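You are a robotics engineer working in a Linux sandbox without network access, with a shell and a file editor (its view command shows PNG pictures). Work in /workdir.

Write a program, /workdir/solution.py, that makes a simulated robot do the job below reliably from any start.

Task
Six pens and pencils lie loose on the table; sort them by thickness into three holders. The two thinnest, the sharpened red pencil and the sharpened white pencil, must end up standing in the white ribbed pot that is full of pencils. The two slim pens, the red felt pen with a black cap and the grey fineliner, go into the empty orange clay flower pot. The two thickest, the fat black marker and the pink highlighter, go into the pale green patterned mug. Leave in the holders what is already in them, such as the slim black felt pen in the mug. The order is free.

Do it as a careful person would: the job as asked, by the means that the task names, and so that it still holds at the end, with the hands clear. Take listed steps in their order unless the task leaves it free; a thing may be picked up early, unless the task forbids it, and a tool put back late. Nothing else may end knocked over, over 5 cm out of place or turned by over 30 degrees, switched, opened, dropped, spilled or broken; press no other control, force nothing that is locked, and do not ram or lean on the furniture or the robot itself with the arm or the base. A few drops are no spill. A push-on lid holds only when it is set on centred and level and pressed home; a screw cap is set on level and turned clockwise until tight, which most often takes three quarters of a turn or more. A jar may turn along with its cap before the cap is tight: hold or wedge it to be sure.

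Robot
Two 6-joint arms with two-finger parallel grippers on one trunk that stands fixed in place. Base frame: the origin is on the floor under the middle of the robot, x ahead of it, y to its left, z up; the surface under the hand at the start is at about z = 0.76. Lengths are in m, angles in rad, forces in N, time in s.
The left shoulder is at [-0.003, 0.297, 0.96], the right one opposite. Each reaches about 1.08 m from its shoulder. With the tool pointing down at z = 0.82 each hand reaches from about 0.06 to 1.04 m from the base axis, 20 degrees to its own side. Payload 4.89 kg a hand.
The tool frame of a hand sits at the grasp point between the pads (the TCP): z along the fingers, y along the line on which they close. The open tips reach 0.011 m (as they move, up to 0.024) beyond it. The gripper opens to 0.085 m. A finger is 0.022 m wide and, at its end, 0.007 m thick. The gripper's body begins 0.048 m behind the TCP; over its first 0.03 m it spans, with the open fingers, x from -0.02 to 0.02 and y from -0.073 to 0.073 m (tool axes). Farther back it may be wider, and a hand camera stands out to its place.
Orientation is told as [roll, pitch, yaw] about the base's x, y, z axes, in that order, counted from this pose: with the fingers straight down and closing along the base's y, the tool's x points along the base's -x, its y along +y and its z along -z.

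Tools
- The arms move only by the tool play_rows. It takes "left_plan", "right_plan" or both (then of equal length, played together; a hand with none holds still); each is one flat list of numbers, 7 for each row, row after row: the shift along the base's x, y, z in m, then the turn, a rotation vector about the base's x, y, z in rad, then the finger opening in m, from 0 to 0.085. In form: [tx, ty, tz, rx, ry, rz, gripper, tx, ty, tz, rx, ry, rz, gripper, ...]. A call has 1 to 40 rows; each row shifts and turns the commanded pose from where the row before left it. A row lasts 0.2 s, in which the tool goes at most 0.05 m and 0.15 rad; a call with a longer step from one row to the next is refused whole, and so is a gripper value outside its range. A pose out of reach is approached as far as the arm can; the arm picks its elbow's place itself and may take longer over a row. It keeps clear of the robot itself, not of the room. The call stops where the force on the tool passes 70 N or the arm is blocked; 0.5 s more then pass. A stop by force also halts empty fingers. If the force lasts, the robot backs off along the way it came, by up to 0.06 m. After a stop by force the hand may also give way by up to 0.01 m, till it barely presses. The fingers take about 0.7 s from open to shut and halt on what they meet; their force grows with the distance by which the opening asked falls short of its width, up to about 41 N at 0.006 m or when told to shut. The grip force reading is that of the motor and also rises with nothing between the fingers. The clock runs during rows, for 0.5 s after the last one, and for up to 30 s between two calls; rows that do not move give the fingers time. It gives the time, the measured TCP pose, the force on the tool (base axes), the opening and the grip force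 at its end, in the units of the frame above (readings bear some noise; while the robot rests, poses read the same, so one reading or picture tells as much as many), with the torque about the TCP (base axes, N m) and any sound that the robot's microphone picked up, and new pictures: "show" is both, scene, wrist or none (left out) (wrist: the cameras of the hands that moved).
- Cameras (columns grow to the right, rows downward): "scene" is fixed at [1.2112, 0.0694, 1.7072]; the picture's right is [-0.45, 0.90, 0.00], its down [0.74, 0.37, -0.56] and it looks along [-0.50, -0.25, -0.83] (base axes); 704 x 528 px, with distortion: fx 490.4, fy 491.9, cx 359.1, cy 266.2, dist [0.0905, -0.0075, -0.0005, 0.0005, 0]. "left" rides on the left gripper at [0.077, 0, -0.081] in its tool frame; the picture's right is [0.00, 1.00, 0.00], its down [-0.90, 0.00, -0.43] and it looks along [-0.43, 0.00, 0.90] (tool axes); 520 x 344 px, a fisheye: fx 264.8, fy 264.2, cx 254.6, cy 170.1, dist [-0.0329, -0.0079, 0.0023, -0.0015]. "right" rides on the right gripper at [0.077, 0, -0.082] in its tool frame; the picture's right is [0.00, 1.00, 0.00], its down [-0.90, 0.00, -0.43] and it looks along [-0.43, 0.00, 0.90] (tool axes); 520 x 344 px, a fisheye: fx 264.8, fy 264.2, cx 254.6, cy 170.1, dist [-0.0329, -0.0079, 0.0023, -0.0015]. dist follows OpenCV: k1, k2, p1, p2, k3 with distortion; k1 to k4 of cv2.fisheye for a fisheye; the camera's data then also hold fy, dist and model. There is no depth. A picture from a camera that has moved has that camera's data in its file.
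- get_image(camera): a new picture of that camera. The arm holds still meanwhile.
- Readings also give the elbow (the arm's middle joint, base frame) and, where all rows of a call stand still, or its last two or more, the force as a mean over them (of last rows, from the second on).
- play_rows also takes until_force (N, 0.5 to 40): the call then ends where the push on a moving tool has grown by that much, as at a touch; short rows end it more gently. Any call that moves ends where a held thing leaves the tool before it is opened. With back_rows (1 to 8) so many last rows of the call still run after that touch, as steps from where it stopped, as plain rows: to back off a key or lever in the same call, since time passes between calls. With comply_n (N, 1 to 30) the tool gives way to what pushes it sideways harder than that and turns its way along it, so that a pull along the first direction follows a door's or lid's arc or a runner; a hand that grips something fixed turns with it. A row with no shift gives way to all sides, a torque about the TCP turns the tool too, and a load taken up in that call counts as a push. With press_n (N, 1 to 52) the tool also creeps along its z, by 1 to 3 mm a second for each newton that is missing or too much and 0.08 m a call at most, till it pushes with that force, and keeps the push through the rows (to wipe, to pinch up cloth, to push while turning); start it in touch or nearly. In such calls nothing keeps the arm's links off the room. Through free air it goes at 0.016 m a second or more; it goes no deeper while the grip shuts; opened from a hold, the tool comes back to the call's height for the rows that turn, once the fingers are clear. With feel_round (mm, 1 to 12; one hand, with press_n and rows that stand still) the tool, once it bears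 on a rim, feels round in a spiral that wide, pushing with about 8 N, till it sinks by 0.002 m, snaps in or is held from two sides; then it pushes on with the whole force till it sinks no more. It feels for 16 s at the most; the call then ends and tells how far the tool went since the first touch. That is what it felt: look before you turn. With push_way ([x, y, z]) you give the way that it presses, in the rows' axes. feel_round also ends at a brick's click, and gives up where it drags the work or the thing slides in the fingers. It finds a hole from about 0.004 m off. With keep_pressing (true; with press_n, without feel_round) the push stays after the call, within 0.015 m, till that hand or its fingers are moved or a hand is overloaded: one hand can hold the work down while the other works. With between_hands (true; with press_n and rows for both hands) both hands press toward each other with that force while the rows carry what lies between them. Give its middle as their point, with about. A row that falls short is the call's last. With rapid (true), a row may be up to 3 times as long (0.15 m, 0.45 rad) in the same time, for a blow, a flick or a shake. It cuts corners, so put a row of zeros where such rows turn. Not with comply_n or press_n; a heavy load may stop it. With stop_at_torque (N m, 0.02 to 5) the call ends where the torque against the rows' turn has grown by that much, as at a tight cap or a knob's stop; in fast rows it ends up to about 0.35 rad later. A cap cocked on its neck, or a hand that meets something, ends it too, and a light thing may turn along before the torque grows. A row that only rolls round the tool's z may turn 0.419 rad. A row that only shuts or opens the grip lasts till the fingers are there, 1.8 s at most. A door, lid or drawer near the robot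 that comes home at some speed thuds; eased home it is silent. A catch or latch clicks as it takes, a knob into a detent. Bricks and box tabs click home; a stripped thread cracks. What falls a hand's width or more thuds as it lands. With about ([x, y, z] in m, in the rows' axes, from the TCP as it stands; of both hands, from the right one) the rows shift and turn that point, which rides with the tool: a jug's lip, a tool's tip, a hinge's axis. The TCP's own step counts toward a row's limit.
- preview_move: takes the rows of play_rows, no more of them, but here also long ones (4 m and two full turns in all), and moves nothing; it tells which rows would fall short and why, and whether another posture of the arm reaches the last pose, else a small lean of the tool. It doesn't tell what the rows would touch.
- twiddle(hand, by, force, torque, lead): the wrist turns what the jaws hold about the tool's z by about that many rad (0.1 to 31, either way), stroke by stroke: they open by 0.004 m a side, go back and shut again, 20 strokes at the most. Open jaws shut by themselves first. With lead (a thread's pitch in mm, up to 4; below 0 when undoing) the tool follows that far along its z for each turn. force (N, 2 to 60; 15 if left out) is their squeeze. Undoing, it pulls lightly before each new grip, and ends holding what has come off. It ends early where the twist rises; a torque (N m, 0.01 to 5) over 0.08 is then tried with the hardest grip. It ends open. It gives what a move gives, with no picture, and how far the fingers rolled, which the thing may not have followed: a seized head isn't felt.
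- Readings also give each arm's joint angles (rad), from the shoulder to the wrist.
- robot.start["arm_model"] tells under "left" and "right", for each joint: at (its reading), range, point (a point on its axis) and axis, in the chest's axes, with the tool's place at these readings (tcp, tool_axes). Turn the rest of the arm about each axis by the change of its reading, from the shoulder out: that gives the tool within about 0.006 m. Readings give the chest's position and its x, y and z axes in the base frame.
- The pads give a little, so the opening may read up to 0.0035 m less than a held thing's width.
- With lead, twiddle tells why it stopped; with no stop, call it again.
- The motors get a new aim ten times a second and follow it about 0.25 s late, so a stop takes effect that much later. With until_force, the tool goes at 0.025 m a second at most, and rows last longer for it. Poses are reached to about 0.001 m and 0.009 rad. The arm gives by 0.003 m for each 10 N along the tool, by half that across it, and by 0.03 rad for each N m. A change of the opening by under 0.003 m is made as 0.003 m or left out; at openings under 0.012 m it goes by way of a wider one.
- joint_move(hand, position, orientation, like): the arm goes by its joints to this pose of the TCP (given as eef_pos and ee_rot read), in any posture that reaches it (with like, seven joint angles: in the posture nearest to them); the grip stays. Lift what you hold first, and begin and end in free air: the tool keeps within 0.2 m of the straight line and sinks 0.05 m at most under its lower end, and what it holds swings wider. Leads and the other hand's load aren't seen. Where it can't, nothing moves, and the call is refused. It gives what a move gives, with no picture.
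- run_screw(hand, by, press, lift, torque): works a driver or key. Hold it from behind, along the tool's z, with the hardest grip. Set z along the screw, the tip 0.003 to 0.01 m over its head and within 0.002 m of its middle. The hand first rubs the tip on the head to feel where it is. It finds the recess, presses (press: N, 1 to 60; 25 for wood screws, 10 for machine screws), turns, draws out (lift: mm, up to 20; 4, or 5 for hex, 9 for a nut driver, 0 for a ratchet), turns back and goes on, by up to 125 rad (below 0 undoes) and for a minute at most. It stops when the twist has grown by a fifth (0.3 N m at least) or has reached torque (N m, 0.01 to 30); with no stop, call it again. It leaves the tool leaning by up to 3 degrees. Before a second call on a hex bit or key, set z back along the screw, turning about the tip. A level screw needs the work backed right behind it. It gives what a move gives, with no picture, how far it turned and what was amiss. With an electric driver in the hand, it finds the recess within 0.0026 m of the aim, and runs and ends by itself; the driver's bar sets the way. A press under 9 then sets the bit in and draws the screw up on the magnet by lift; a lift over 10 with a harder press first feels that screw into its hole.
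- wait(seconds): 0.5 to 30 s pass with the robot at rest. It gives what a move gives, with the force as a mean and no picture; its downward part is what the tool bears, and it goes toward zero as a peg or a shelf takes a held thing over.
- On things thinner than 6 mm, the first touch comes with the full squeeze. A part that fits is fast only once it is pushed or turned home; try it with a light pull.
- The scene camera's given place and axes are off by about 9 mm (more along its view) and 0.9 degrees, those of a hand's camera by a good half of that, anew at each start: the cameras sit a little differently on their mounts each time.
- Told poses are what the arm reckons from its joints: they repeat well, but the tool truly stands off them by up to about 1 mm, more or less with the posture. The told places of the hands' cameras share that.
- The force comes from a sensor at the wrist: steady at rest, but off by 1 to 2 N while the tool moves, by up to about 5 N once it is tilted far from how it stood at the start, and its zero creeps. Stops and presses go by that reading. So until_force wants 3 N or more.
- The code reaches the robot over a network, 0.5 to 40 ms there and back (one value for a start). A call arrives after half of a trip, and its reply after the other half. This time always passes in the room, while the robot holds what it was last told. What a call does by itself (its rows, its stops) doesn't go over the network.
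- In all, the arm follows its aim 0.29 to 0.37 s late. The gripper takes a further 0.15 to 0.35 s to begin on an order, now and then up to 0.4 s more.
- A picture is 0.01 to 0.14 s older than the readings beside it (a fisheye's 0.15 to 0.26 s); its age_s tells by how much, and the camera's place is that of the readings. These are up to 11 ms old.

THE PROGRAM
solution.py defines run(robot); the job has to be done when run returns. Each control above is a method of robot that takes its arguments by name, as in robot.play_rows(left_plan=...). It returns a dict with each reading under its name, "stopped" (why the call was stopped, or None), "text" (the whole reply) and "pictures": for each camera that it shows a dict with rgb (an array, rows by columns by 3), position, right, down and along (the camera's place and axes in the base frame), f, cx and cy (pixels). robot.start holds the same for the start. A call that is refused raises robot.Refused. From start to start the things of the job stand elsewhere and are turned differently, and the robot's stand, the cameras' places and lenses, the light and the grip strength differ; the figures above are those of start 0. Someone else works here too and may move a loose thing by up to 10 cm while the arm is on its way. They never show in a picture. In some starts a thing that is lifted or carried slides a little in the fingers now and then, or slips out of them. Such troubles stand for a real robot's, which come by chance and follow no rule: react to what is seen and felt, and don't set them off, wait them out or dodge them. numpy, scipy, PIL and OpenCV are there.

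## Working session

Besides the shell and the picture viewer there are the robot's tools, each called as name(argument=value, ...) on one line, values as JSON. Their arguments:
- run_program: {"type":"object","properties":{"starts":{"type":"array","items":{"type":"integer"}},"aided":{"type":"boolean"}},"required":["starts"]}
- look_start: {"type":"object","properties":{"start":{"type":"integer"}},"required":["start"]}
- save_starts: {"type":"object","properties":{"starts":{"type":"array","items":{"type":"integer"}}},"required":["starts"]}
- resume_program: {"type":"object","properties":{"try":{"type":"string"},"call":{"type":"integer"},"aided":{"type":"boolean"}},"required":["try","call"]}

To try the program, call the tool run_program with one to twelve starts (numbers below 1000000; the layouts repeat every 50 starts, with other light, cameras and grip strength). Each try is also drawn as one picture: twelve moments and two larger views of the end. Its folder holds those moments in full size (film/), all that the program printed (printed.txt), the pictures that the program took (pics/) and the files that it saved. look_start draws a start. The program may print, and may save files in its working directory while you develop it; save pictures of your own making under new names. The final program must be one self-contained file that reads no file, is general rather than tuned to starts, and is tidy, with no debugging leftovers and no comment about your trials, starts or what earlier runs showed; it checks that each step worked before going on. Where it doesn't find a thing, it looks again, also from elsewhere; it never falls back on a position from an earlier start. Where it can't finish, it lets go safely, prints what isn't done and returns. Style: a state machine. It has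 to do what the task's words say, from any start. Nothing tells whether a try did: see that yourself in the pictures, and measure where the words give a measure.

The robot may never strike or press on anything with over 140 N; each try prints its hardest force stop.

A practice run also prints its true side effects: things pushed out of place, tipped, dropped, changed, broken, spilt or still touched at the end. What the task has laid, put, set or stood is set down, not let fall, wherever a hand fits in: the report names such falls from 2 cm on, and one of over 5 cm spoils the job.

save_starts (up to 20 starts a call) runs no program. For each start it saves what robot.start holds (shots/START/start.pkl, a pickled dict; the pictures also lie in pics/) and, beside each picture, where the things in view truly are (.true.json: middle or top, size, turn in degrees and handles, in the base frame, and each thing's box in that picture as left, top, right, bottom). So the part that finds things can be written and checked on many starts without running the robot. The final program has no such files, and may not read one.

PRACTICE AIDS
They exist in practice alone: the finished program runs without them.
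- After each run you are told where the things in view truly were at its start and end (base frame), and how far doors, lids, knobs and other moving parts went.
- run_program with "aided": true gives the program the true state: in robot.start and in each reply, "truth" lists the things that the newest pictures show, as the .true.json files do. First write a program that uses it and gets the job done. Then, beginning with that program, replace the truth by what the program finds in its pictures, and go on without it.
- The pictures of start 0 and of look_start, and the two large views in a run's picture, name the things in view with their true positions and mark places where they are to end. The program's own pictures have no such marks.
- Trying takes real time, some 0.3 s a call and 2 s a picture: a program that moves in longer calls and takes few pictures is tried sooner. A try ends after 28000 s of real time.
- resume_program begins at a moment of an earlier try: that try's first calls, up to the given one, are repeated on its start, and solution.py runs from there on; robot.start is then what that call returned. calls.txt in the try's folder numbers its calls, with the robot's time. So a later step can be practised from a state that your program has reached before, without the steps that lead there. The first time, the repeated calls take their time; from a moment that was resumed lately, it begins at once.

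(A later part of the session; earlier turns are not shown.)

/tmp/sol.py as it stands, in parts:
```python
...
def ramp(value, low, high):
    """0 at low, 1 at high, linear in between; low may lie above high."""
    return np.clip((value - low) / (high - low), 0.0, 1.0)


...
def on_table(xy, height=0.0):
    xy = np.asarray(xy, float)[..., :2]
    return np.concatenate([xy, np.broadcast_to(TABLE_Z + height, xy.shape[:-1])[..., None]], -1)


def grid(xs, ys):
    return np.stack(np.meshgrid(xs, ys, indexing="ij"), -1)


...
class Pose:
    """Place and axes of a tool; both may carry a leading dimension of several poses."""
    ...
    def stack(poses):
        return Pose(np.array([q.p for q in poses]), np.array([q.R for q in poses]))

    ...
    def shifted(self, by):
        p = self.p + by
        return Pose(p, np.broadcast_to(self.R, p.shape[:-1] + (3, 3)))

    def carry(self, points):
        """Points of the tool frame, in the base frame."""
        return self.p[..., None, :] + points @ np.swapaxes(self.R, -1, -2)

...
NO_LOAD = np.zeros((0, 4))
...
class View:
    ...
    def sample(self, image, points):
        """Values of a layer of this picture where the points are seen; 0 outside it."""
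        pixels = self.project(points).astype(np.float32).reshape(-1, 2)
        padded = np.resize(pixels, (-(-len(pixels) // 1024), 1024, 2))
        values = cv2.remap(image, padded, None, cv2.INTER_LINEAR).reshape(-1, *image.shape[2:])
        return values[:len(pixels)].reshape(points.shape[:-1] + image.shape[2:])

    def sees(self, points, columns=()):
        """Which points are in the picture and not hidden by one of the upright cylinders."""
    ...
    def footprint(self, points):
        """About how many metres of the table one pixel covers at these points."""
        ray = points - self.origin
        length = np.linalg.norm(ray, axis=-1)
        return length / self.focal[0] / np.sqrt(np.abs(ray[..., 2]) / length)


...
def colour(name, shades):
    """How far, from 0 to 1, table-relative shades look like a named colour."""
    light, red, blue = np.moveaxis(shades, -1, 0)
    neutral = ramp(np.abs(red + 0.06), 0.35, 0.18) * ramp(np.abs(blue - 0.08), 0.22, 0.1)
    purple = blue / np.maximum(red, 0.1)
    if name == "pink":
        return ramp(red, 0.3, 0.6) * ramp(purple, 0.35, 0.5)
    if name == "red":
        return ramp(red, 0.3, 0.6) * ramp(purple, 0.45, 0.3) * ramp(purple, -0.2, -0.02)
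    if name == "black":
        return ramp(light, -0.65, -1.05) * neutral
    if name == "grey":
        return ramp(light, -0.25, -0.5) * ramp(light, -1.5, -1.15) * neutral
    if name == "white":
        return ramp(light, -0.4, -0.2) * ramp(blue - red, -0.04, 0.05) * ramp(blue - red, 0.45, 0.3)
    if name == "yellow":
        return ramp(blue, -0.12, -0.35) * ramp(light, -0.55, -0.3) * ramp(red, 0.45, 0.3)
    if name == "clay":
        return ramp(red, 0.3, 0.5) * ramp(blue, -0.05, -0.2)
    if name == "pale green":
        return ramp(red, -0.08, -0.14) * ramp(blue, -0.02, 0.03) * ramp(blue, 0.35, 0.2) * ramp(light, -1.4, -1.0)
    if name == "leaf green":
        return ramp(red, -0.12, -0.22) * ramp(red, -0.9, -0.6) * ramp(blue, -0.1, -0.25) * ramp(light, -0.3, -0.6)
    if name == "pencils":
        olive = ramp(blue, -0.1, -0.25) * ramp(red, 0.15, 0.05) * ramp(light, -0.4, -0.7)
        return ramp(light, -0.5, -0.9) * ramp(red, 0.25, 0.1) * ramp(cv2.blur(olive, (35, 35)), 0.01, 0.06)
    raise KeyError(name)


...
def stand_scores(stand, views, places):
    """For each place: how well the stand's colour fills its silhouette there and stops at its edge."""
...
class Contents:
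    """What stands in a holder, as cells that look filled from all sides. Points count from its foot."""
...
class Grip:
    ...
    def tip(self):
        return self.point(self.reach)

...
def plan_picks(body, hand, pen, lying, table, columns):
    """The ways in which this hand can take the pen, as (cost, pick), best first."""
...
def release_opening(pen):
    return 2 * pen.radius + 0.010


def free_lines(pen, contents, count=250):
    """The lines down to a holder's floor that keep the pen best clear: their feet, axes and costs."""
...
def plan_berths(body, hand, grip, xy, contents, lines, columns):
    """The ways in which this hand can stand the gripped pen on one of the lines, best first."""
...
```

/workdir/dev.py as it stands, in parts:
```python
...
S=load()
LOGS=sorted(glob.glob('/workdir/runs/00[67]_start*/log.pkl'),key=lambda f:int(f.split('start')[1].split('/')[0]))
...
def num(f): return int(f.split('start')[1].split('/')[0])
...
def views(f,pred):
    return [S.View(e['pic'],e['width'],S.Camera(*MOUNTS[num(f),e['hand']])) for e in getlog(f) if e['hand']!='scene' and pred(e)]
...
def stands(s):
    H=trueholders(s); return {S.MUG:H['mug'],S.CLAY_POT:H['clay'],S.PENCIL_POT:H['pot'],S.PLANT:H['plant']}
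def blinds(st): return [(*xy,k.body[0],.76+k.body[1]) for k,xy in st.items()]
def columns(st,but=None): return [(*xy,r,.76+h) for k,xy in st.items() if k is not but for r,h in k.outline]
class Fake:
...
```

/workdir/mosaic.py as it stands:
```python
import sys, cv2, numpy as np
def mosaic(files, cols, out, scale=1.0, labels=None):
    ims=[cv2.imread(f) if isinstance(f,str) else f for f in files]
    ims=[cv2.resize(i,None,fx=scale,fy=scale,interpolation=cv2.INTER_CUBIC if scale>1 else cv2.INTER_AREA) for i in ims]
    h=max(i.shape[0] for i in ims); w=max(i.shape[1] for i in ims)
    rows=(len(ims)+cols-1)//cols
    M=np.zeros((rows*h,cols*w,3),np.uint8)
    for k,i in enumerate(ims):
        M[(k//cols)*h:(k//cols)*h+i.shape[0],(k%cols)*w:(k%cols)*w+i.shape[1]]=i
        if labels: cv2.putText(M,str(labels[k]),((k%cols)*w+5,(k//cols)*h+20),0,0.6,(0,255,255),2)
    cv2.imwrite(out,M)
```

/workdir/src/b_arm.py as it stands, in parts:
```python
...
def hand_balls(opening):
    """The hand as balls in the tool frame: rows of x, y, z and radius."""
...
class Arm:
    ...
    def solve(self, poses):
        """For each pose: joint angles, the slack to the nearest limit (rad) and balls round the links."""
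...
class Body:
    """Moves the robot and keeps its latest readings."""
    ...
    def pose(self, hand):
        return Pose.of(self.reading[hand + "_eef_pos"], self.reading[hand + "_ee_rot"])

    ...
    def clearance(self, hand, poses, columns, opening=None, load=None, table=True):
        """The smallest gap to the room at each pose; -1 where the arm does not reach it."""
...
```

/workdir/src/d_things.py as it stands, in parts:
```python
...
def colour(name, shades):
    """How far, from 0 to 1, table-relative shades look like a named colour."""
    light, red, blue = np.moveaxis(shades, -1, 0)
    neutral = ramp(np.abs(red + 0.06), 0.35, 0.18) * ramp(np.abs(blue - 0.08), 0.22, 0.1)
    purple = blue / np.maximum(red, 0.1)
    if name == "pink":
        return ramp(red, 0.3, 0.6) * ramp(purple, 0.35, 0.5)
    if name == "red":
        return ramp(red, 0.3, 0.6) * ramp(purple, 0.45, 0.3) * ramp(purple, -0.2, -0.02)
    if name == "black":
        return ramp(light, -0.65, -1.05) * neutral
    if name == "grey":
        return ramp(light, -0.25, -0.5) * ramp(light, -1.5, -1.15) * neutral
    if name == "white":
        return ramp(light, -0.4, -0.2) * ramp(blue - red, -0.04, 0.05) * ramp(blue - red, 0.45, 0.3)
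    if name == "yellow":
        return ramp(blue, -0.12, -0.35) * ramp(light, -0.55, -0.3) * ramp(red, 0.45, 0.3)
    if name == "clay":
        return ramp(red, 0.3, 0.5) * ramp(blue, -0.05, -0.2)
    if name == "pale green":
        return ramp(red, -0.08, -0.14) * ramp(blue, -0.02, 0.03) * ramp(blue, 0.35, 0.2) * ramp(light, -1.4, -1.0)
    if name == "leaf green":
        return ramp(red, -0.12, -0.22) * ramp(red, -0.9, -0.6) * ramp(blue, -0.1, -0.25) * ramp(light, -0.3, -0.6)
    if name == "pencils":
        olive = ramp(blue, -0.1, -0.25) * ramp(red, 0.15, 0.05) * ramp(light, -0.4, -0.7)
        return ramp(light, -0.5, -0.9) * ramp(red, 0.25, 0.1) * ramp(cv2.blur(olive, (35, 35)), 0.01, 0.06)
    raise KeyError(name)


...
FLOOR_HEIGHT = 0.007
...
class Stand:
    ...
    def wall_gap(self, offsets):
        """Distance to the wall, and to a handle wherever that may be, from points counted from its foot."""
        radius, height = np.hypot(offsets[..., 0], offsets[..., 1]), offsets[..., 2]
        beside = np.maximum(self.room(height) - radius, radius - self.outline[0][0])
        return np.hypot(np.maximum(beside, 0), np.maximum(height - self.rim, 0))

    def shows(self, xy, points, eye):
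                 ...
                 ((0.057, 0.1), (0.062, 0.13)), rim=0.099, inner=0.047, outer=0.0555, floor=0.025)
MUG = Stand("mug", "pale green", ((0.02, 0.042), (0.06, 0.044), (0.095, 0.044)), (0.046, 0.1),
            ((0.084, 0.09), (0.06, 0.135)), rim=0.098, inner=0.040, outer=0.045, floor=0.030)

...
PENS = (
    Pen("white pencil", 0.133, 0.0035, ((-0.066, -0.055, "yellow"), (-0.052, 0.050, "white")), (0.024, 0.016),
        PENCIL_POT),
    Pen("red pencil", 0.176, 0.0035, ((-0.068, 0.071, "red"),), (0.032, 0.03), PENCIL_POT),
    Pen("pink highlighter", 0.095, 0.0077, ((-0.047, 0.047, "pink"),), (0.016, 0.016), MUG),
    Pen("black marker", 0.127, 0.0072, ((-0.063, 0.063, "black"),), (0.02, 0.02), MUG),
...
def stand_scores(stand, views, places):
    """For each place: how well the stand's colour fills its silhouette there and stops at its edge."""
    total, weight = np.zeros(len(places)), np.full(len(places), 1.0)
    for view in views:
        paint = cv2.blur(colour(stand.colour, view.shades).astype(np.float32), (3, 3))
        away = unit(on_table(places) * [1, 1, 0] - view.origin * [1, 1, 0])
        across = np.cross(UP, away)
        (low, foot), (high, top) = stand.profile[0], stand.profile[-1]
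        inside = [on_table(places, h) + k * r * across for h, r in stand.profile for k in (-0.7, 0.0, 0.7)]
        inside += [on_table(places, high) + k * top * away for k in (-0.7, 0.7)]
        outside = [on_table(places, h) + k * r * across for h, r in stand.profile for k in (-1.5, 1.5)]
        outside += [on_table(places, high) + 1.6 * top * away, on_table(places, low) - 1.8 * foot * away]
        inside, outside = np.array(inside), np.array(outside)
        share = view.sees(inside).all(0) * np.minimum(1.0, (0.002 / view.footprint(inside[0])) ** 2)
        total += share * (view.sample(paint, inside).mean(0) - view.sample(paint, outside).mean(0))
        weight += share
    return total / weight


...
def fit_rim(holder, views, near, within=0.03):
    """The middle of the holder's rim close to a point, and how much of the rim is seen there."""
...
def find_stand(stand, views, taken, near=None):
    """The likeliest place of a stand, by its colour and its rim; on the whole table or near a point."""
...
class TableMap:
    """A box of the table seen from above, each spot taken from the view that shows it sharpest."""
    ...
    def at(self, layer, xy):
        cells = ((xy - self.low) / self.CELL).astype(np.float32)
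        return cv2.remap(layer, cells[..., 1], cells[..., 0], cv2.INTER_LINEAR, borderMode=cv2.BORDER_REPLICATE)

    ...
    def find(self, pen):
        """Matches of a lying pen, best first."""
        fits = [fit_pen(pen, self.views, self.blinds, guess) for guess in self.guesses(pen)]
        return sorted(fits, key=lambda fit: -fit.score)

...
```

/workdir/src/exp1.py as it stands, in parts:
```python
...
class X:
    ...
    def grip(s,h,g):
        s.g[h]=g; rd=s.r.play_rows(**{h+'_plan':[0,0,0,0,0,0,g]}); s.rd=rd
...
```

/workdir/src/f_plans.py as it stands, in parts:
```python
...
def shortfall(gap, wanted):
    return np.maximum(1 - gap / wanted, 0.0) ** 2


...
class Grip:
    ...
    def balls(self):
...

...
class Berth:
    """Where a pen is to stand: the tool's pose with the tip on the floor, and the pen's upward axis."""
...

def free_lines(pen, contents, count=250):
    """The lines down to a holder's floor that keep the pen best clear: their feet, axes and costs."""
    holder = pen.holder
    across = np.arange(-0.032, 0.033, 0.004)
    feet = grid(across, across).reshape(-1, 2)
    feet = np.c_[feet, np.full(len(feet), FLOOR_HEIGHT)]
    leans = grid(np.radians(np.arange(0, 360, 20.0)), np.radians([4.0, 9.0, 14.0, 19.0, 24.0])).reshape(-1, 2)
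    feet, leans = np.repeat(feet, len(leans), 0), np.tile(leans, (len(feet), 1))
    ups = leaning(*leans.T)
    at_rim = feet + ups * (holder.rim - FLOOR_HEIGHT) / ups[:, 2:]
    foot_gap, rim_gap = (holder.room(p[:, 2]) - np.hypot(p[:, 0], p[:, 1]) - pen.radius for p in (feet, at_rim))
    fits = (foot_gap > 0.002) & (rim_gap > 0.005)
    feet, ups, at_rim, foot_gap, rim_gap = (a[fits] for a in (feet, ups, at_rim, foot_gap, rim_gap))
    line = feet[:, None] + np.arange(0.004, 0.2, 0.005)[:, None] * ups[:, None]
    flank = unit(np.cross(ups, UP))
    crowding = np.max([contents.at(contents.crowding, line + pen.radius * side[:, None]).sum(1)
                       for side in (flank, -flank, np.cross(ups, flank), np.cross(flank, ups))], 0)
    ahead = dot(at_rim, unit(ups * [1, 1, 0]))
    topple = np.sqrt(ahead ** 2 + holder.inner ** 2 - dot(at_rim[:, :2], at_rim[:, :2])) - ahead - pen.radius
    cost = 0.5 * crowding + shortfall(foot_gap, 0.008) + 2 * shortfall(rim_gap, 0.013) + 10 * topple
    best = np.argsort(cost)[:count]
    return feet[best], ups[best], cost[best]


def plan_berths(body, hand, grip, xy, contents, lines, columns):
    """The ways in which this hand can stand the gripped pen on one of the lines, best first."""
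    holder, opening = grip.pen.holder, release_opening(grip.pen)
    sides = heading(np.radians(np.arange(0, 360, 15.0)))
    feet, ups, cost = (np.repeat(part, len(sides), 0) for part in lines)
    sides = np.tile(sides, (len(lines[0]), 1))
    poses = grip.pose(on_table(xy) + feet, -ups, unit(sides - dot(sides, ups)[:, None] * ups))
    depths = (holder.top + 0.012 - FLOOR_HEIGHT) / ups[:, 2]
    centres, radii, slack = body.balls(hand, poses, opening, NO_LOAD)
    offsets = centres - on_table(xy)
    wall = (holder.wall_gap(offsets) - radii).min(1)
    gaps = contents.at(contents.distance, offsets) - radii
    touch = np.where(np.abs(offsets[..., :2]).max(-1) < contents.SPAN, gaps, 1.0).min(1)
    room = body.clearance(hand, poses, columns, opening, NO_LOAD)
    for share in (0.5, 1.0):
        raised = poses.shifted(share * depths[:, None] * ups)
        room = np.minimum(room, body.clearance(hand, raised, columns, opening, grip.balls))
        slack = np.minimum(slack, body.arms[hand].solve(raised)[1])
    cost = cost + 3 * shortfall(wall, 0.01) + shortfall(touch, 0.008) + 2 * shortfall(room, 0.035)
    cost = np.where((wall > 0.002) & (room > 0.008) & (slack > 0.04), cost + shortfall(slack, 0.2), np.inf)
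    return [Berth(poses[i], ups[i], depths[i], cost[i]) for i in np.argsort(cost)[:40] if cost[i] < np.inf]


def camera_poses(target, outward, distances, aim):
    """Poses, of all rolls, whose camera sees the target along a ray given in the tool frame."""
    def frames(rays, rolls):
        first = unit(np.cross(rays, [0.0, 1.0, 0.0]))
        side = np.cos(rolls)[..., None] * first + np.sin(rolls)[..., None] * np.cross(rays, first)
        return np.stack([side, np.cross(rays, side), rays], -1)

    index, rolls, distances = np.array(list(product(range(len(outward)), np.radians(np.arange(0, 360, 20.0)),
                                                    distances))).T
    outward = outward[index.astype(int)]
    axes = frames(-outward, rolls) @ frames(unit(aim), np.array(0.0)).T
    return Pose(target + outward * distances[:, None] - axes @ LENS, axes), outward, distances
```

```bash
cd /workdir; cat > t_x.py <<'EOF'
from dev import *
ims=[];lab=[]
for f in LOGS:
    s=num(f); T=stands(s); V=views(f,lambda e:e['tag'] in('start','survey')); c=S.on_table(T[S.MUG],0.098)
    V=sorted([v for v in V if v.sees(c[None]).all()],key=lambda v:v.footprint(c))[:4]
    g=S.grid(np.linspace(-.03,.03,13),np.linspace(-.03,.03,13)).reshape(-1,2); g=g[np.hypot(*g.T)<0.032]
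    print(s,[np.round(np.median(v.sample(v.shades,S.on_table(T[S.MUG]+g,0.098)),0),2).tolist() for v in V], np.round(S.stand_scores(S.MUG,V,T[S.MUG][None]),2))
    if s in(11,4,26):
        for v in V[:2]:
            ims.append(v.picture['rgb'][...,::-1]); ims.append(np.repeat((S.colour('pale green',v.shades)*255).astype(np.uint8)[...,None],3,2))
mosaic(ims,4,'v/x.png',0.9)
EOF
python t_x.py | sed 's/0000000[0-9]*//g; s/9999999[0-9]*//g' | python -c "
import sys,re
for l in sys.stdin: print(re.sub(r'(\d\.\d\d)\d+',r'\1',l),end='')"
```

```text
2 [[-0.72, -0.17, 0.03], [-0.4, -0.17, 0.03], [-0.81, -0.15, 0.03], [-0.25, -0.12, 0.03]] [0.41]
3 [[-0.82, -0.14, 0.02], [-0.52, -0.14, 0.02], [-0.28, -0.12, 0.02], [-0.72, -0.14, 0.01]] [0.2]
4 [[-0.23, -0.11, 0.03], [-0.37, -0.11, 0.03], [-0.31, -0.12, 0.02], [-0.28, -0.11, 0.02]] [0.25]
7 [[-0.47, -0.12, 0.03], [-0.60, -0.15, 0.02], [-0.18, -0.14, 0.02], [-0.83, -0.14, 0.02]] [0.41]
11 [[-0.55, -0.07, -0.00], [-0.33, -0.11, 0.02], [-0.57, -0.07, -0.00], [-0.28, -0.11, 0.03]] [-0.04]
19 [[-0.47, -0.12, 0.05], [-0.68, -0.14, 0.05], [-0.12, -0.15, 0.03], [-0.23, -0.14, 0.05]] [0.36]
26 [[-0.41, -0.14, 0.02], [-0.44, -0.12, 0.02], [-0.18, -0.14, 0.02]] [0.24]
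29 [[-0.75, -0.15, 0.02], [-0.47, -0.15, 0.02], [-0.56, -0.15, 0.02], [-0.69, -0.15, 0.02]] [0.25]
33 [[-0.40, -0.11, 0.03], [-0.34, -0.14, 0.03], [-0.40, -0.15, 0.02], [-0.34, -0.15, 0.03]] [0.36]
37 [[-0.33, -0.14, 0.02], [-0.33, -0.14, 0.02], [-0.36, -0.14, 0.02], [-0.25, -0.12, 0.02]] [0.25]
```

View /workdir/v/x.png

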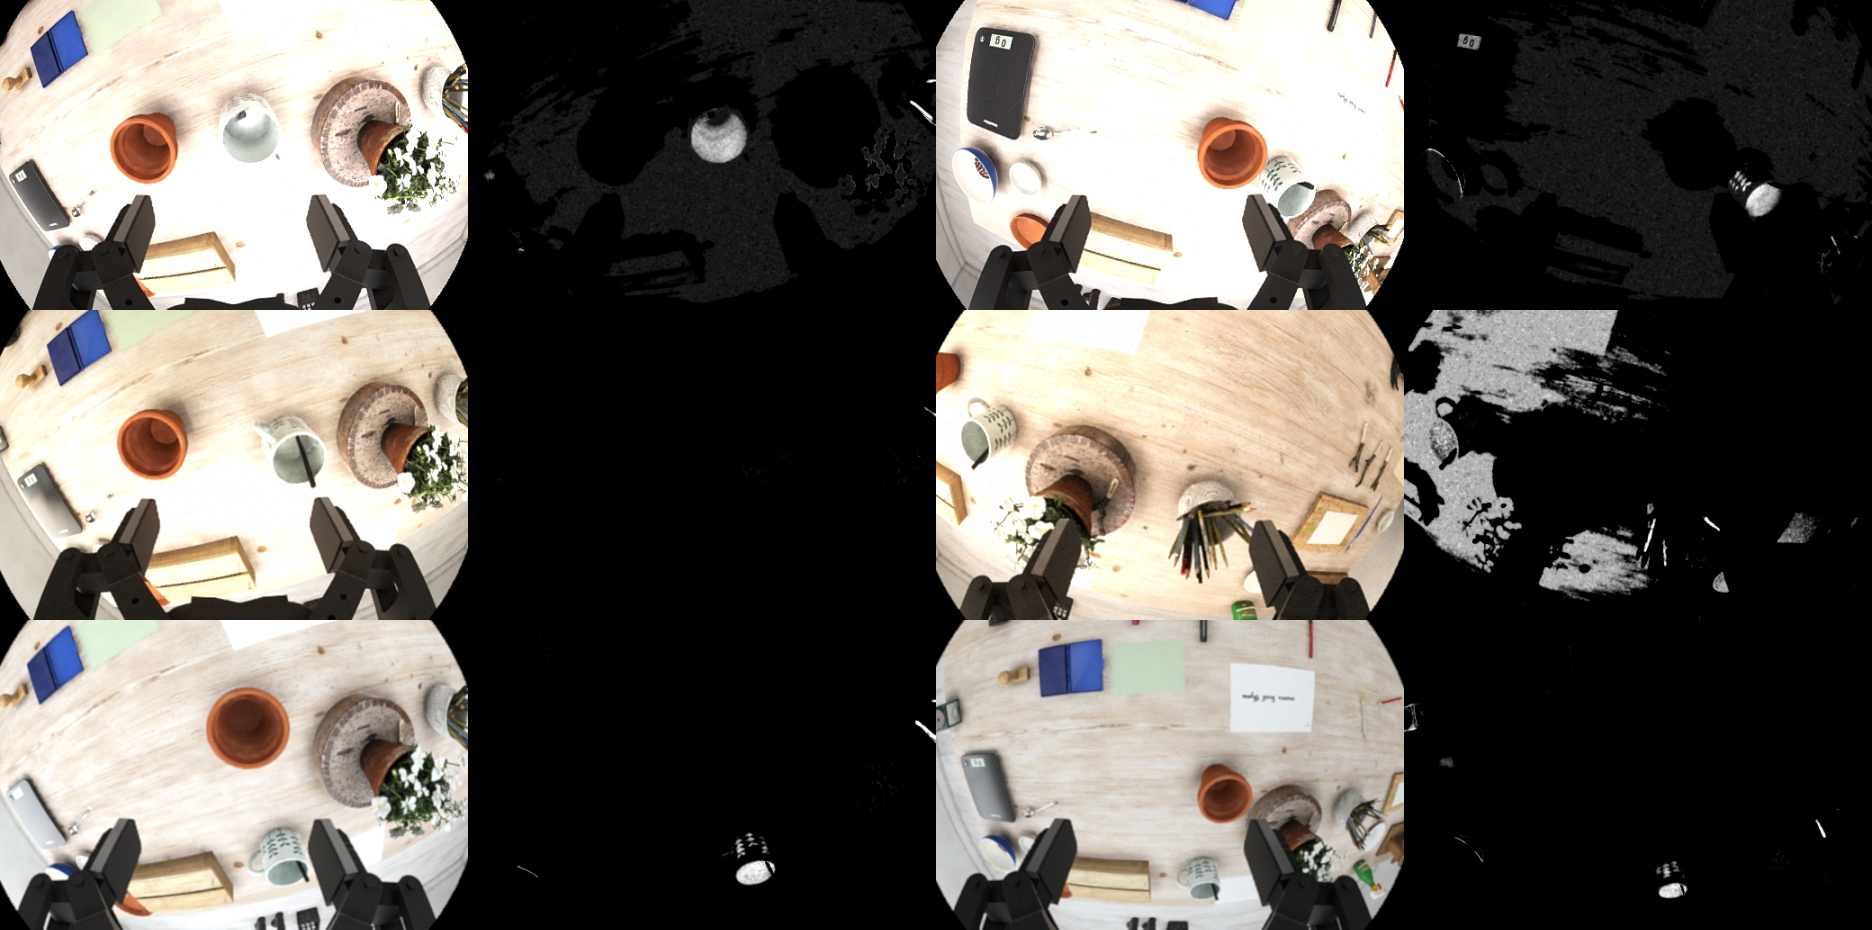

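```bash
cd /workdir; python - <<'EOF'
s=open('/workdir/src/d_things.py').read()
s=s.replace('''        return ramp(red, -0.08, -0.14) * ramp(blue, -0.02, 0.03) * ramp(blue, 0.35, 0.2) * ramp(light, -1.4, -1.0)
''','''        shaded = ramp(light, -0.05, -0.2) * ramp(light, -1.4, -1.0)
        return shaded * ramp(red + blue, -0.03, -0.08) * ramp(np.abs(blue - 0.04), 0.15, 0.08)
''')
s=s.replace('''((0.02, 0.042), (0.06, 0.044), (0.095, 0.044))''','''((0.06, 0.044), (0.085, 0.044), (0.098, 0.044))''')
s=s.replace('''on_table(places, low) - 1.8 * foot * away]''','''on_table(places) - 1.6 * foot * away]''').replace("(low, foot), (high, top) = stand.profile[0], stand.profile[-1]","foot, (high, top) = stand.profile[0][1], stand.profile[-1]")
open('/workdir/src/d_things.py','w').write(s)
EOF
cat > t_stand.py <<'EOF'
from dev import *
for f in LOGS:
    V=views(f,lambda e:e['tag'] in('start','survey')); T=stands(num(f)); taken={}; t=time.time()
    for st in (S.PLANT,S.CLAY_POT,S.PENCIL_POT,S.MUG): taken[st]=S.find_stand(st,V,taken)
    P=S.grid(np.arange(0.3, 1.2, 0.01), np.arange(-0.8, 0.8, 0.01)).reshape(-1, 2); sc=S.stand_scores(S.MUG,V,P); near=np.linalg.norm(P-T[S.MUG],axis=1)<0.06
    print(num(f),'%.1fs'%(time.time()-t),[np.round((taken[k]-T[k])*1000).tolist() for k in taken],'%.2f/%.2f'%(sc[near].max(),sc[~near].max()),P[~near][sc[~near].argmax()])
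EOF
python t_stand.py
cat > t_plan.py <<'EOF'
from dev import *
for f in LOGS:
    s=num(f); st=stands(s); B=S.Body(Fake(s)); V=views(f,lambda e:e['tag'] in('start','survey')); M=S.TableMap(V,blinds(st))
    print('start',s)
    for k,h,hand,pens in [('pot',S.PENCIL_POT,'left',(0,1)),('mug',S.MUG,'right',(2,3)),('clay',S.CLAY_POT,'right',(4,))]:
        C=views(f,lambda e:e['tag']==k); xy,_=S.fit_rim(h,C,st[h]); K=S.Contents(h,xy,C)
        for i in pens:
            t=time.time(); pen=S.PENS[i]; ly=M.find(pen)[0]; picks=S.plan_picks(B,hand,pen,ly,M,columns(st)); lines=S.free_lines(pen,K); t1=time.time()-t
            best=None; seen={}
            for c,p in picks:
                if best and c+lines[2][0]>best[0]: break
                if p.grip not in seen: seen[p.grip]=S.plan_berths(B,hand,p.grip,xy,K,lines,columns(st,h))
                b=seen[p.grip]
                if b and (best is None or c+b[0].cost<best[0]): best=(c+b[0].cost,c,p,b[0])
            if best is None: print('  ',pen.name,'NONE',len(picks)); continue
            _,c,p,b=best; foot=b.pose.carry(p.grip.tip[None])[0][:2]-xy; side=-b.pose.R[:,2]
            az=lambda v: np.degrees(np.arctan2(v[1],v[0]))
            print(f'   {pen.name:17s} {t1:.1f}/{time.time()-t:.1f}s pick {c:.2f} a{np.degrees(p.grip.angle):.0f} e{p.end} sk{p.skew} | line0 {lines[2][0]:.2f} berth {b.cost:.2f} foot r{np.hypot(*foot)*1e3:.0f} az{az(foot):.0f} lean {np.degrees(np.arccos(b.up[2])):.0f} az{az(b.up):.0f} hand az{az(side):.0f} tilt {np.degrees(np.arccos(side[2])):.0f}')
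EOF
python t_plan.py
```

```text
2 2.3s [[25.0, 13.0], [3.0, -0.0], [5.0, -0.0], [5.0, -1.0]] 0.50/0.26 [ 0.51 -0.78]
3 2.0s [[25.0, 13.0], [0.0, -1.0], [3.0, 1.0], [3.0, -1.0]] 0.35/0.24 [ 0.52 -0.79]
4 1.9s [[25.0, 23.0], [-0.0, 2.0], [1.0, 1.0], [1.0, 0.0]] 0.45/0.20 [ 0.52 -0.78]
7 1.9s [[-5.0, -17.0], [1.0, -0.0], [2.0, 3.0], [0.0, -0.0]] 0.58/0.24 [ 0.52 -0.8 ]
11 2.0s [[15.0, 13.0], [1.0, 2.0], [5.0, 4.0], [3.0, 1.0]] 0.53/0.12 [ 0.51 -0.77]
19 1.9s [[-25.0, -7.0], [-0.0, -2.0], [-0.0, 1.0], [-1.0, -2.0]] 0.48/0.12 [ 0.7  -0.79]
26 2.0s [[-5.0, -17.0], [-1.0, -2.0], [1.0, -0.0], [0.0, -2.0]] 0.32/0.32 [ 0.52 -0.8 ]
29 1.9s [[5.0, -17.0], [1.0, -2.0], [3.0, -0.0], [2.0, -1.0]] 0.46/0.21 [ 0.55 -0.79]
33 1.9s [[25.0, 23.0], [-2.0, 0.0], [2.0, 2.0], [-1.0, 1.0]] 0.57/0.23 [ 0.52 -0.8 ]
37 1.9s [[-25.0, -7.0], [2.0, -0.0], [2.0, 0.0], [4.0, -0.0]] 0.44/0.13 [ 0.94 -0.2 ]
start 2
   white pencil      0.2/0.7s pick 0.10 a45 e1 sk0.0 | line0 7.11 berth 7.12 foot r24 az81 lean 14 az60 hand az98 tilt 55
   red pencil        0.3/0.5s pick 0.00 a45 e0 sk0.0 | line0 7.11 berth 7.11 foot r24 az81 lean 14 az60 hand az111 tilt 53
   pink highlighter NONE 9
   black marker      0.3/0.6s pick 0.00 a45 e0 sk0.0 | line0 0.45 berth 0.59 foot r6 az-135 lean 4 az-80 hand az-104 tilt 49
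   grey fineliner    0.3/0.6s pick 0.00 a45 e0 sk0.0 | line0 0.78 berth 0.78 foot r8 az-90 lean 9 az-60 hand az120 tilt 36
start 3
   white pencil      0.2/1.1s pick 1.61 a45 e0 sk0.0 | line0 6.85 berth 7.00 foot r24 az81 lean 14 az60 hand az98 tilt 55
   red pencil        0.4/0.6s pick 0.10 a45 e1 sk0.0 | line0 6.85 berth 6.85 foot r24 az81 lean 14 az60 hand az123 tilt 50
   pink highlighter NONE 9
   black marker      0.3/1.2s pick 0.02 a45 e0 sk0.0 | line0 0.49 berth 1.27 foot r9 az-153 lean 4 az-100 hand az-119 tilt 49
   grey fineliner    0.4/1.0s pick 0.00 a45 e0 sk0.0 | line0 0.64 berth 0.81 foot r9 az63 lean 19 az-160 hand az11 tilt 26
start 4
   white pencil      0.3/1.5s pick 0.00 a45 e0 sk0.0 | line0 8.05 berth 8.40 foot r16 az76 lean 19 az60 hand az97 tilt 59
   red pencil        0.4/0.6s pick 0.00 a45 e0 sk0.0 | line0 8.05 berth 8.14 foot r23 az135 lean 19 az60 hand az97 tilt 59
   pink highlighter  0.1/0.6s pick 0.13 a45 e0 sk0.0 | line0 0.26 berth 0.46 foot r4 az180 lean 14 az0 hand az180 tilt 31
   black marker      0.3/0.5s pick 0.00 a45 e0 sk0.0 | line0 0.27 berth 0.27 foot r14 az-34 lean 4 az-20 hand az165 tilt 41
   grey fineliner    0.4/1.1s pick 0.00 a45 e0 sk0.0 | line0 0.52 berth 0.78 foot r9 az-117 lean 14 az80 hand az-107 tilt 31
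start 7
   white pencil      0.2/0.4s pick 0.28 a45 e0 sk-0.14 | line0 6.31 berth 6.46 foot r24 az81 lean 14 az60 hand az98 tilt 55
   red pencil        0.3/0.6s pick 0.00 a45 e0 sk0.0 | line0 6.31 berth 6.31 foot r23 az59 lean 14 az100 hand az92 tilt 59
   pink highlighter  0.1/1.2s pick 0.07 a45 e0 sk0.0 | line0 0.37 berth 2.48 foot r8 az-90 lean 9 az-20 hand az148 tilt 36
   black marker      0.3/0.5s pick 0.00 a45 e0 sk0.0 | line0 0.37 berth 0.37 foot r13 az-72 lean 4 az-60 hand az136 tilt 41
   grey fineliner    0.3/1.0s pick 0.00 a45 e0 sk0.0 | line0 0.46 berth 0.65 foot r11 az45 lean 19 az-160 hand az11 tilt 26
start 11
   white pencil      0.4/1.5s pick 0.41 a45 e1 sk0.0 | line0 7.90 berth 8.08 foot r22 az68 lean 14 az60 hand az98 tilt 55
   red pencil        0.4/0.8s pick 0.41 a55 e1 sk0.0 | line0 7.90 berth 8.01 foot r22 az68 lean 14 az60 hand az100 tilt 65
   pink highlighter  0.1/1.3s pick 0.26 a45 e1 sk0.0 | line0 0.49 berth 3.18 foot r9 az-153 lean 14 az-20 hand az146 tilt 31
   black marker      0.3/0.8s pick 0.06 a45 e0 sk0.0 | line0 0.47 berth 0.62 foot r6 az-135 lean 4 az-40 hand az167 tilt 41
   grey fineliner    0.4/0.6s pick 0.00 a45 e0 sk0.0 | line0 0.62 berth 0.76 foot r9 az-117 lean 14 az80 hand az-107 tilt 31
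start 19
   white pencil      0.2/1.4s pick 0.15 a38 e0 sk0.0 | line0 6.38 berth 7.08 foot r20 az101 lean 19 az60 hand az94 tilt 53
   red pencil        0.3/0.6s pick 0.44 a45 e0 sk-0.14 | line0 6.38 berth 6.38 foot r24 az99 lean 14 az80 hand az88 tilt 59
   pink highlighter  0.1/1.3s pick 1.33 a32 e1 sk0.14 | line0 0.46 berth 1.04 foot r4 az90 lean 14 az-140 hand az23 tilt 18
   black marker      0.3/1.0s pick 0.00 a45 e0 sk0.0 | line0 0.46 berth 0.61 foot r9 az-117 lean 4 az-40 hand az151 tilt 41
   grey fineliner    0.4/1.1s pick 0.15 a38 e0 sk0.0 | line0 0.59 berth 0.70 foot r9 az63 lean 14 az-160 hand az-10 tilt 25
start 26
   white pencil      0.2/0.7s pick 0.10 a45 e1 sk0.0 | line0 8.02 berth 8.21 foot r23 az45 lean 19 az100 hand az92 tilt 64
   red pencil        0.3/0.6s pick 0.00 a45 e0 sk0.0 | line0 8.02 berth 8.05 foot r23 az45 lean 19 az100 hand az92 tilt 64
   pink highlighter  0.1/1.3s pick 0.40 a38 e0 sk0.0 | line0 0.31 berth 5.42 foot r16 az14 lean 4 az-80 hand az-175 tilt 37
   black marker      0.3/1.0s pick 0.10 a45 e1 sk0.0 | line0 0.31 berth 0.79 foot r12 az0 lean 4 az-80 hand az-146 tilt 46
   grey fineliner    0.4/0.6s pick 0.00 a45 e0 sk0.0 | line0 0.49 berth 0.52 foot r6 az135 lean 9 az100 hand az-92 tilt 36
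start 29
   white pencil      0.2/2.4s pick 0.25 a55 e1 sk0.0 | line0 6.90 berth 7.39 foot r24 az81 lean 14 az60 hand az100 tilt 65
   red pencil        0.3/0.6s pick 0.10 a45 e1 sk0.0 | line0 6.90 berth 6.90 foot r22 az112 lean 19 az60 hand az108 tilt 56
   pink highlighter NONE 15
   black marker      0.3/1.1s pick 0.10 a45 e1 sk0.0 | line0 0.54 berth 1.12 foot r13 az162 lean 4 az60 hand az-120 tilt 41
   grey fineliner    0.4/1.8s pick 0.00 a45 e0 sk0.0 | line0 0.83 berth 1.35 foot r9 az27 lean 19 az-160 hand az37 tilt 27
start 33
   white pencil      0.3/0.5s pick 0.00 a45 e0 sk0.0 | line0 6.93 berth 7.05 foot r24 az81 lean 14 az60 hand az98 tilt 55
   red pencil        0.4/0.6s pick 0.00 a45 e0 sk0.0 | line0 6.93 berth 6.93 foot r24 az81 lean 14 az60 hand az123 tilt 50
   pink highlighter  0.1/0.9s pick 0.34 a45 e0 sk0.14 | line0 0.46 berth 0.91 foot r6 az135 lean 14 az-20 hand az167 tilt 31
   black marker      0.3/0.6s pick 0.00 a45 e0 sk0.0 | line0 0.44 berth 0.44 foot r9 az63 lean 9 az120 hand az-60 tilt 36
   grey fineliner    0.4/1.8s pick 0.00 a45 e0 sk0.0 | line0 0.83 berth 1.91 foot r6 az-135 lean 14 az180 hand az21 tilt 32
start 37
   white pencil      0.2/0.7s pick 0.10 a45 e1 sk0.0 | line0 7.16 berth 7.28 foot r24 az81 lean 14 az60 hand az98 tilt 55
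   red pencil        0.3/0.6s pick 0.00 a45 e0 sk0.0 | line0 7.16 berth 7.16 foot r24 az81 lean 14 az60 hand az111 tilt 53
   pink highlighter  0.1/1.2s pick 0.43 a38 e0 sk0.0 | line0 0.34 berth 0.81 foot r4 az0 lean 9 az0 hand az180 tilt 29
   black marker      0.4/0.6s pick 0.00 a45 e0 sk0.0 | line0 0.33 berth 0.34 foot r14 az-34 lean 4 az0 hand az180 tilt 41
   grey fineliner    0.4/1.5s pick 0.06 a45 e0 sk0.0 | line0 0.47 berth 0.97 foot r13 az72 lean 19 az-160 hand az-13 tilt 28
```

```bash
cd /workdir; python - <<'EOF'
s=open('/workdir/src/d_things.py').read()
s=s.replace('''        beside = np.maximum(self.room(height) - radius, radius - self.outline[0][0])
        return np.hypot(np.maximum(beside, 0), np.maximum(height - self.rim, 0))
''','''        inward = self.room(height) - radius
        return np.minimum(*(np.hypot(np.maximum(np.maximum(inward, radius - wide), 0), np.maximum(height - high, 0))
                            for wide, high in ((self.outer, self.rim), self.outline[0])))
''').replace("(0.016, 0.016), MUG","(0.012, 0.012), MUG").replace("((0.084, 0.09), (0.06, 0.135))","((0.084, 0.088), (0.06, 0.135))")
open('/workdir/src/d_things.py','w').write(s)
s=open('/workdir/src/f_plans.py').read()
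s=s.replace("def free_lines(pen, contents, count=250):","def free_lines(pen, contents):").replace('''    best = np.argsort(cost)[:count]
''','''    best = np.argsort(cost)[:min(np.sum(cost < cost.min() + 3.0), 2500)]
''')
a=s.index("    depths = (holder.top"); b=s.index("def camera_poses")
s=s[:a]+'''    fingers = hand_balls(opening)
    fingers = fingers[fingers[:, 2] > -0.04]
    offsets = poses.carry(fingers[:, :3]) - on_table(xy)
    slack = body.arms[hand].solve(poses)[1]
    rough = cost + 3 * shortfall((holder.wall_gap(offsets) - fingers[:, 3]).min(1), 0.01) + 100 * (slack < 0.04)
    rough += shortfall((contents.at(contents.distance, offsets) - fingers[:, 3]).min(1), 0.008)
    short_list = np.argsort(rough)[:5000]
    poses, ups, cost, slack = (part[short_list] for part in (poses, ups, cost, slack))

    depths = (holder.top + 0.012 - FLOOR_HEIGHT) / ups[:, 2]
    centres, radii, _ = body.balls(hand, poses, opening, NO_LOAD)
    offsets = centres - on_table(xy)
    wall = (holder.wall_gap(offsets) - radii).min(1)
    gaps = contents.at(contents.distance, offsets) - radii
    touch = np.where(np.abs(offsets[..., :2]).max(-1) < contents.SPAN, gaps, 1.0).min(1)
    room = body.clearance(hand, poses, columns, opening, NO_LOAD)
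    for share in (0.5, 1.0):
        raised = poses.shifted(share * depths[:, None] * ups)
        room = np.minimum(room, body.clearance(hand, raised, columns, opening, grip.balls))
        slack = np.minimum(slack, body.arms[hand].solve(raised)[1])
    cost = cost + 3 * shortfall(wall, 0.01) + shortfall(touch, 0.008) + 2 * shortfall(room, 0.035)
    cost = np.where((wall > 0.002) & (room > 0.008) & (slack > 0.04), cost + shortfall(slack, 0.2), np.inf)
    return [Berth(poses[i], ups[i], depths[i], cost[i]) for i in np.argsort(cost)[:40] if cost[i] < np.inf]


'''+s[b:]
open('/workdir/src/f_plans.py','w').write(s)
EOF
sed -i "s/\[('pot',S.PENCIL_POT,'left',(0,1)),('mug',S.MUG,'right',(2,3)),('clay',S.CLAY_POT,'right',(4,))\]/[('mug',S.MUG,'right',(2,))]/; s/print('start',s)/print('start',s,end='')/" t_plan.py; python t_plan.py
```

```text
start 2   pink highlighter  0.1/1.4s pick 0.93 a45 e0 sk0.14 | line0 0.45 berth 3.00 foot r16 az-90 lean 14 az80 hand az-107 tilt 31
start 3   pink highlighter  0.1/1.3s pick 1.17 a45 e0 sk0.0 | line0 0.51 berth 3.12 foot r16 az-104 lean 14 az60 hand az-161 tilt 34
start 4   pink highlighter  0.1/0.5s pick 0.13 a45 e0 sk0.0 | line0 0.26 berth 0.30 foot r4 az0 lean 9 az0 hand az180 tilt 36
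start 7   pink highlighter  0.1/1.7s pick 0.07 a45 e0 sk0.0 | line0 0.37 berth 1.55 foot r14 az-124 lean 14 az40 hand az-154 tilt 31
start 11   pink highlighter  0.1/1.7s pick 0.26 a45 e1 sk0.0 | line0 0.49 berth 1.52 foot r12 az180 lean 14 az0 hand az180 tilt 31
start 19   pink highlighter  0.1/1.7s pick 0.60 a38 e1 sk0.0 | line0 0.46 berth 1.12 foot r14 az-34 lean 19 az160 hand az-10 tilt 19
start 26   pink highlighter  0.1/2.0s pick 0.40 a38 e0 sk0.0 | line0 0.31 berth 3.44 foot r13 az-18 lean 4 az100 hand az-170 tilt 38
start 29   pink highlighter  0.1/2.0s pick 0.07 a45 e0 sk0.0 | line0 0.56 berth 4.19 foot r14 az124 lean 9 az0 hand az-127 tilt 39
start 33   pink highlighter  0.1/1.3s pick 0.37 a45 e0 sk0.14 | line0 0.46 berth 0.68 foot r4 az90 lean 14 az-40 hand az154 tilt 31
start 37   pink highlighter  0.1/1.7s pick 0.49 a38 e0 sk0.0 | line0 0.34 berth 0.51 foot r4 az0 lean 9 az0 hand az180 tilt 29
```

```bash
cd /workdir; cat >> t_plan.py <<'EOF'
            cen,rad,sl=B.balls(hand,S.Pose.stack([b.pose]),S.release_opening(pen),S.NO_LOAD); off=cen[0]-S.on_table(xy)
            w=h.wall_gap(off)-rad; g=K.at(K.distance,off)-rad; nb=len(S.hand_balls(.02))
            room=B.clearance(hand,S.Pose.stack([b.pose,b.raised(b.depth)]),columns(st,h),S.release_opening(pen),S.NO_LOAD)
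            k=np.argmin(np.linalg.norm(lines[0][:,:2]-foot,axis=1)+np.linalg.norm(lines[1]-b.up,axis=1))
            print('        wall %.1f'%(w.min()*1e3),S.hand_balls(S.release_opening(pen))[min(w.argmin(),nb-1)],'touch %.1f'%(g[:nb].min()*1e3),'room',room,'slack %.2f'%sl[0],'line %.2f'%lines[2][k],xy)
EOF
python t_plan.py
```

```text
start 2   pink highlighter  0.1/1.4s pick 0.93 a45 e0 sk0.14 | line0 0.45 berth 3.00 foot r16 az-90 lean 14 az80 hand az-107 tilt 31
        wall 4.1 [ 0.005  -0.0217 -0.008   0.008 ] touch 1.9 room [0.0755 0.0701] slack 0.51 line 1.36 [ 0.9566 -0.1805]
start 3   pink highlighter  0.1/1.4s pick 1.17 a45 e0 sk0.0 | line0 0.51 berth 3.12 foot r16 az-104 lean 14 az60 hand az-161 tilt 34
        wall 4.0 [ 0.005   0.0217 -0.008   0.008 ] touch 6.2 room [0.033  0.0232] slack 0.60 line 1.69 [ 1.0065 -0.1469]
start 4   pink highlighter  0.1/0.5s pick 0.13 a45 e0 sk0.0 | line0 0.26 berth 0.30 foot r4 az0 lean 9 az0 hand az180 tilt 36
        wall 9.2 [-0.007   0.0177  0.019   0.005 ] touch 9.8 room [0.0398 0.0611] slack 1.13 line 0.29 [ 0.7919 -0.164 ]
start 7   pink highlighter  0.1/1.7s pick 0.07 a45 e0 sk0.0 | line0 0.37 berth 1.55 foot r14 az-124 lean 14 az40 hand az-154 tilt 31
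        wall 5.2 [ 0.005  -0.0217  0.004   0.008 ] touch 6.6 room [0.0751 0.062 ] slack 1.06 line 0.83 [ 0.7439 -0.139 ]
start 11   pink highlighter  0.1/1.7s pick 0.26 a45 e1 sk0.0 | line0 0.49 berth 1.52 foot r12 az180 lean 14 az0 hand az180 tilt 31
        wall 7.0 [ 0.005   0.0217 -0.008   0.008 ] touch 4.8 room [0.0397 0.035 ] slack 1.12 line 1.07 [ 0.8354 -0.1072]
start 19   pink highlighter  0.1/1.7s pick 0.60 a38 e1 sk0.0 | line0 0.46 berth 1.12 foot r14 az-34 lean 19 az160 hand az-10 tilt 19
        wall 7.6 [-0.005   0.0217  0.004   0.008 ] touch 6.3 room [0.0365 0.0489] slack 0.22 line 0.89 [ 0.8323 -0.225 ]
start 26   pink highlighter  0.1/2.0s pick 0.40 a38 e0 sk0.0 | line0 0.31 berth 3.44 foot r13 az-18 lean 4 az100 hand az-170 tilt 38
        wall 7.2 [ 0.005   0.0217 -0.008   0.008 ] touch -4.0 room [0.0286 0.0565] slack 0.39 line 0.90 [ 1.0506 -0.1678]
start 29   pink highlighter  0.1/2.0s pick 0.07 a45 e0 sk0.0 | line0 0.56 berth 4.19 foot r14 az124 lean 9 az0 hand az-127 tilt 39
        wall 5.1 [0.005  0.0217 0.004  0.008 ] touch -4.6 room [0.0269 0.0713] slack 0.68 line 0.88 [ 0.9835 -0.1652]
start 33   pink highlighter  0.1/1.3s pick 0.37 a45 e0 sk0.14 | line0 0.46 berth 0.68 foot r4 az90 lean 14 az-40 hand az154 tilt 31
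        wall 8.1 [-0.005  -0.0217  0.004   0.008 ] touch 8.2 room [0.0554 0.0644] slack 0.88 line 0.57 [ 0.747  -0.1453]
start 37   pink highlighter  0.1/1.7s pick 0.49 a38 e0 sk0.0 | line0 0.34 berth 0.51 foot r4 az0 lean 9 az0 hand az180 tilt 29
        wall 9.1 [-0.007   0.0177  0.019   0.005 ] touch 6.7 room [0.0402 0.064 ] slack 0.54 line 0.35 [ 1.0041 -0.2168]
```

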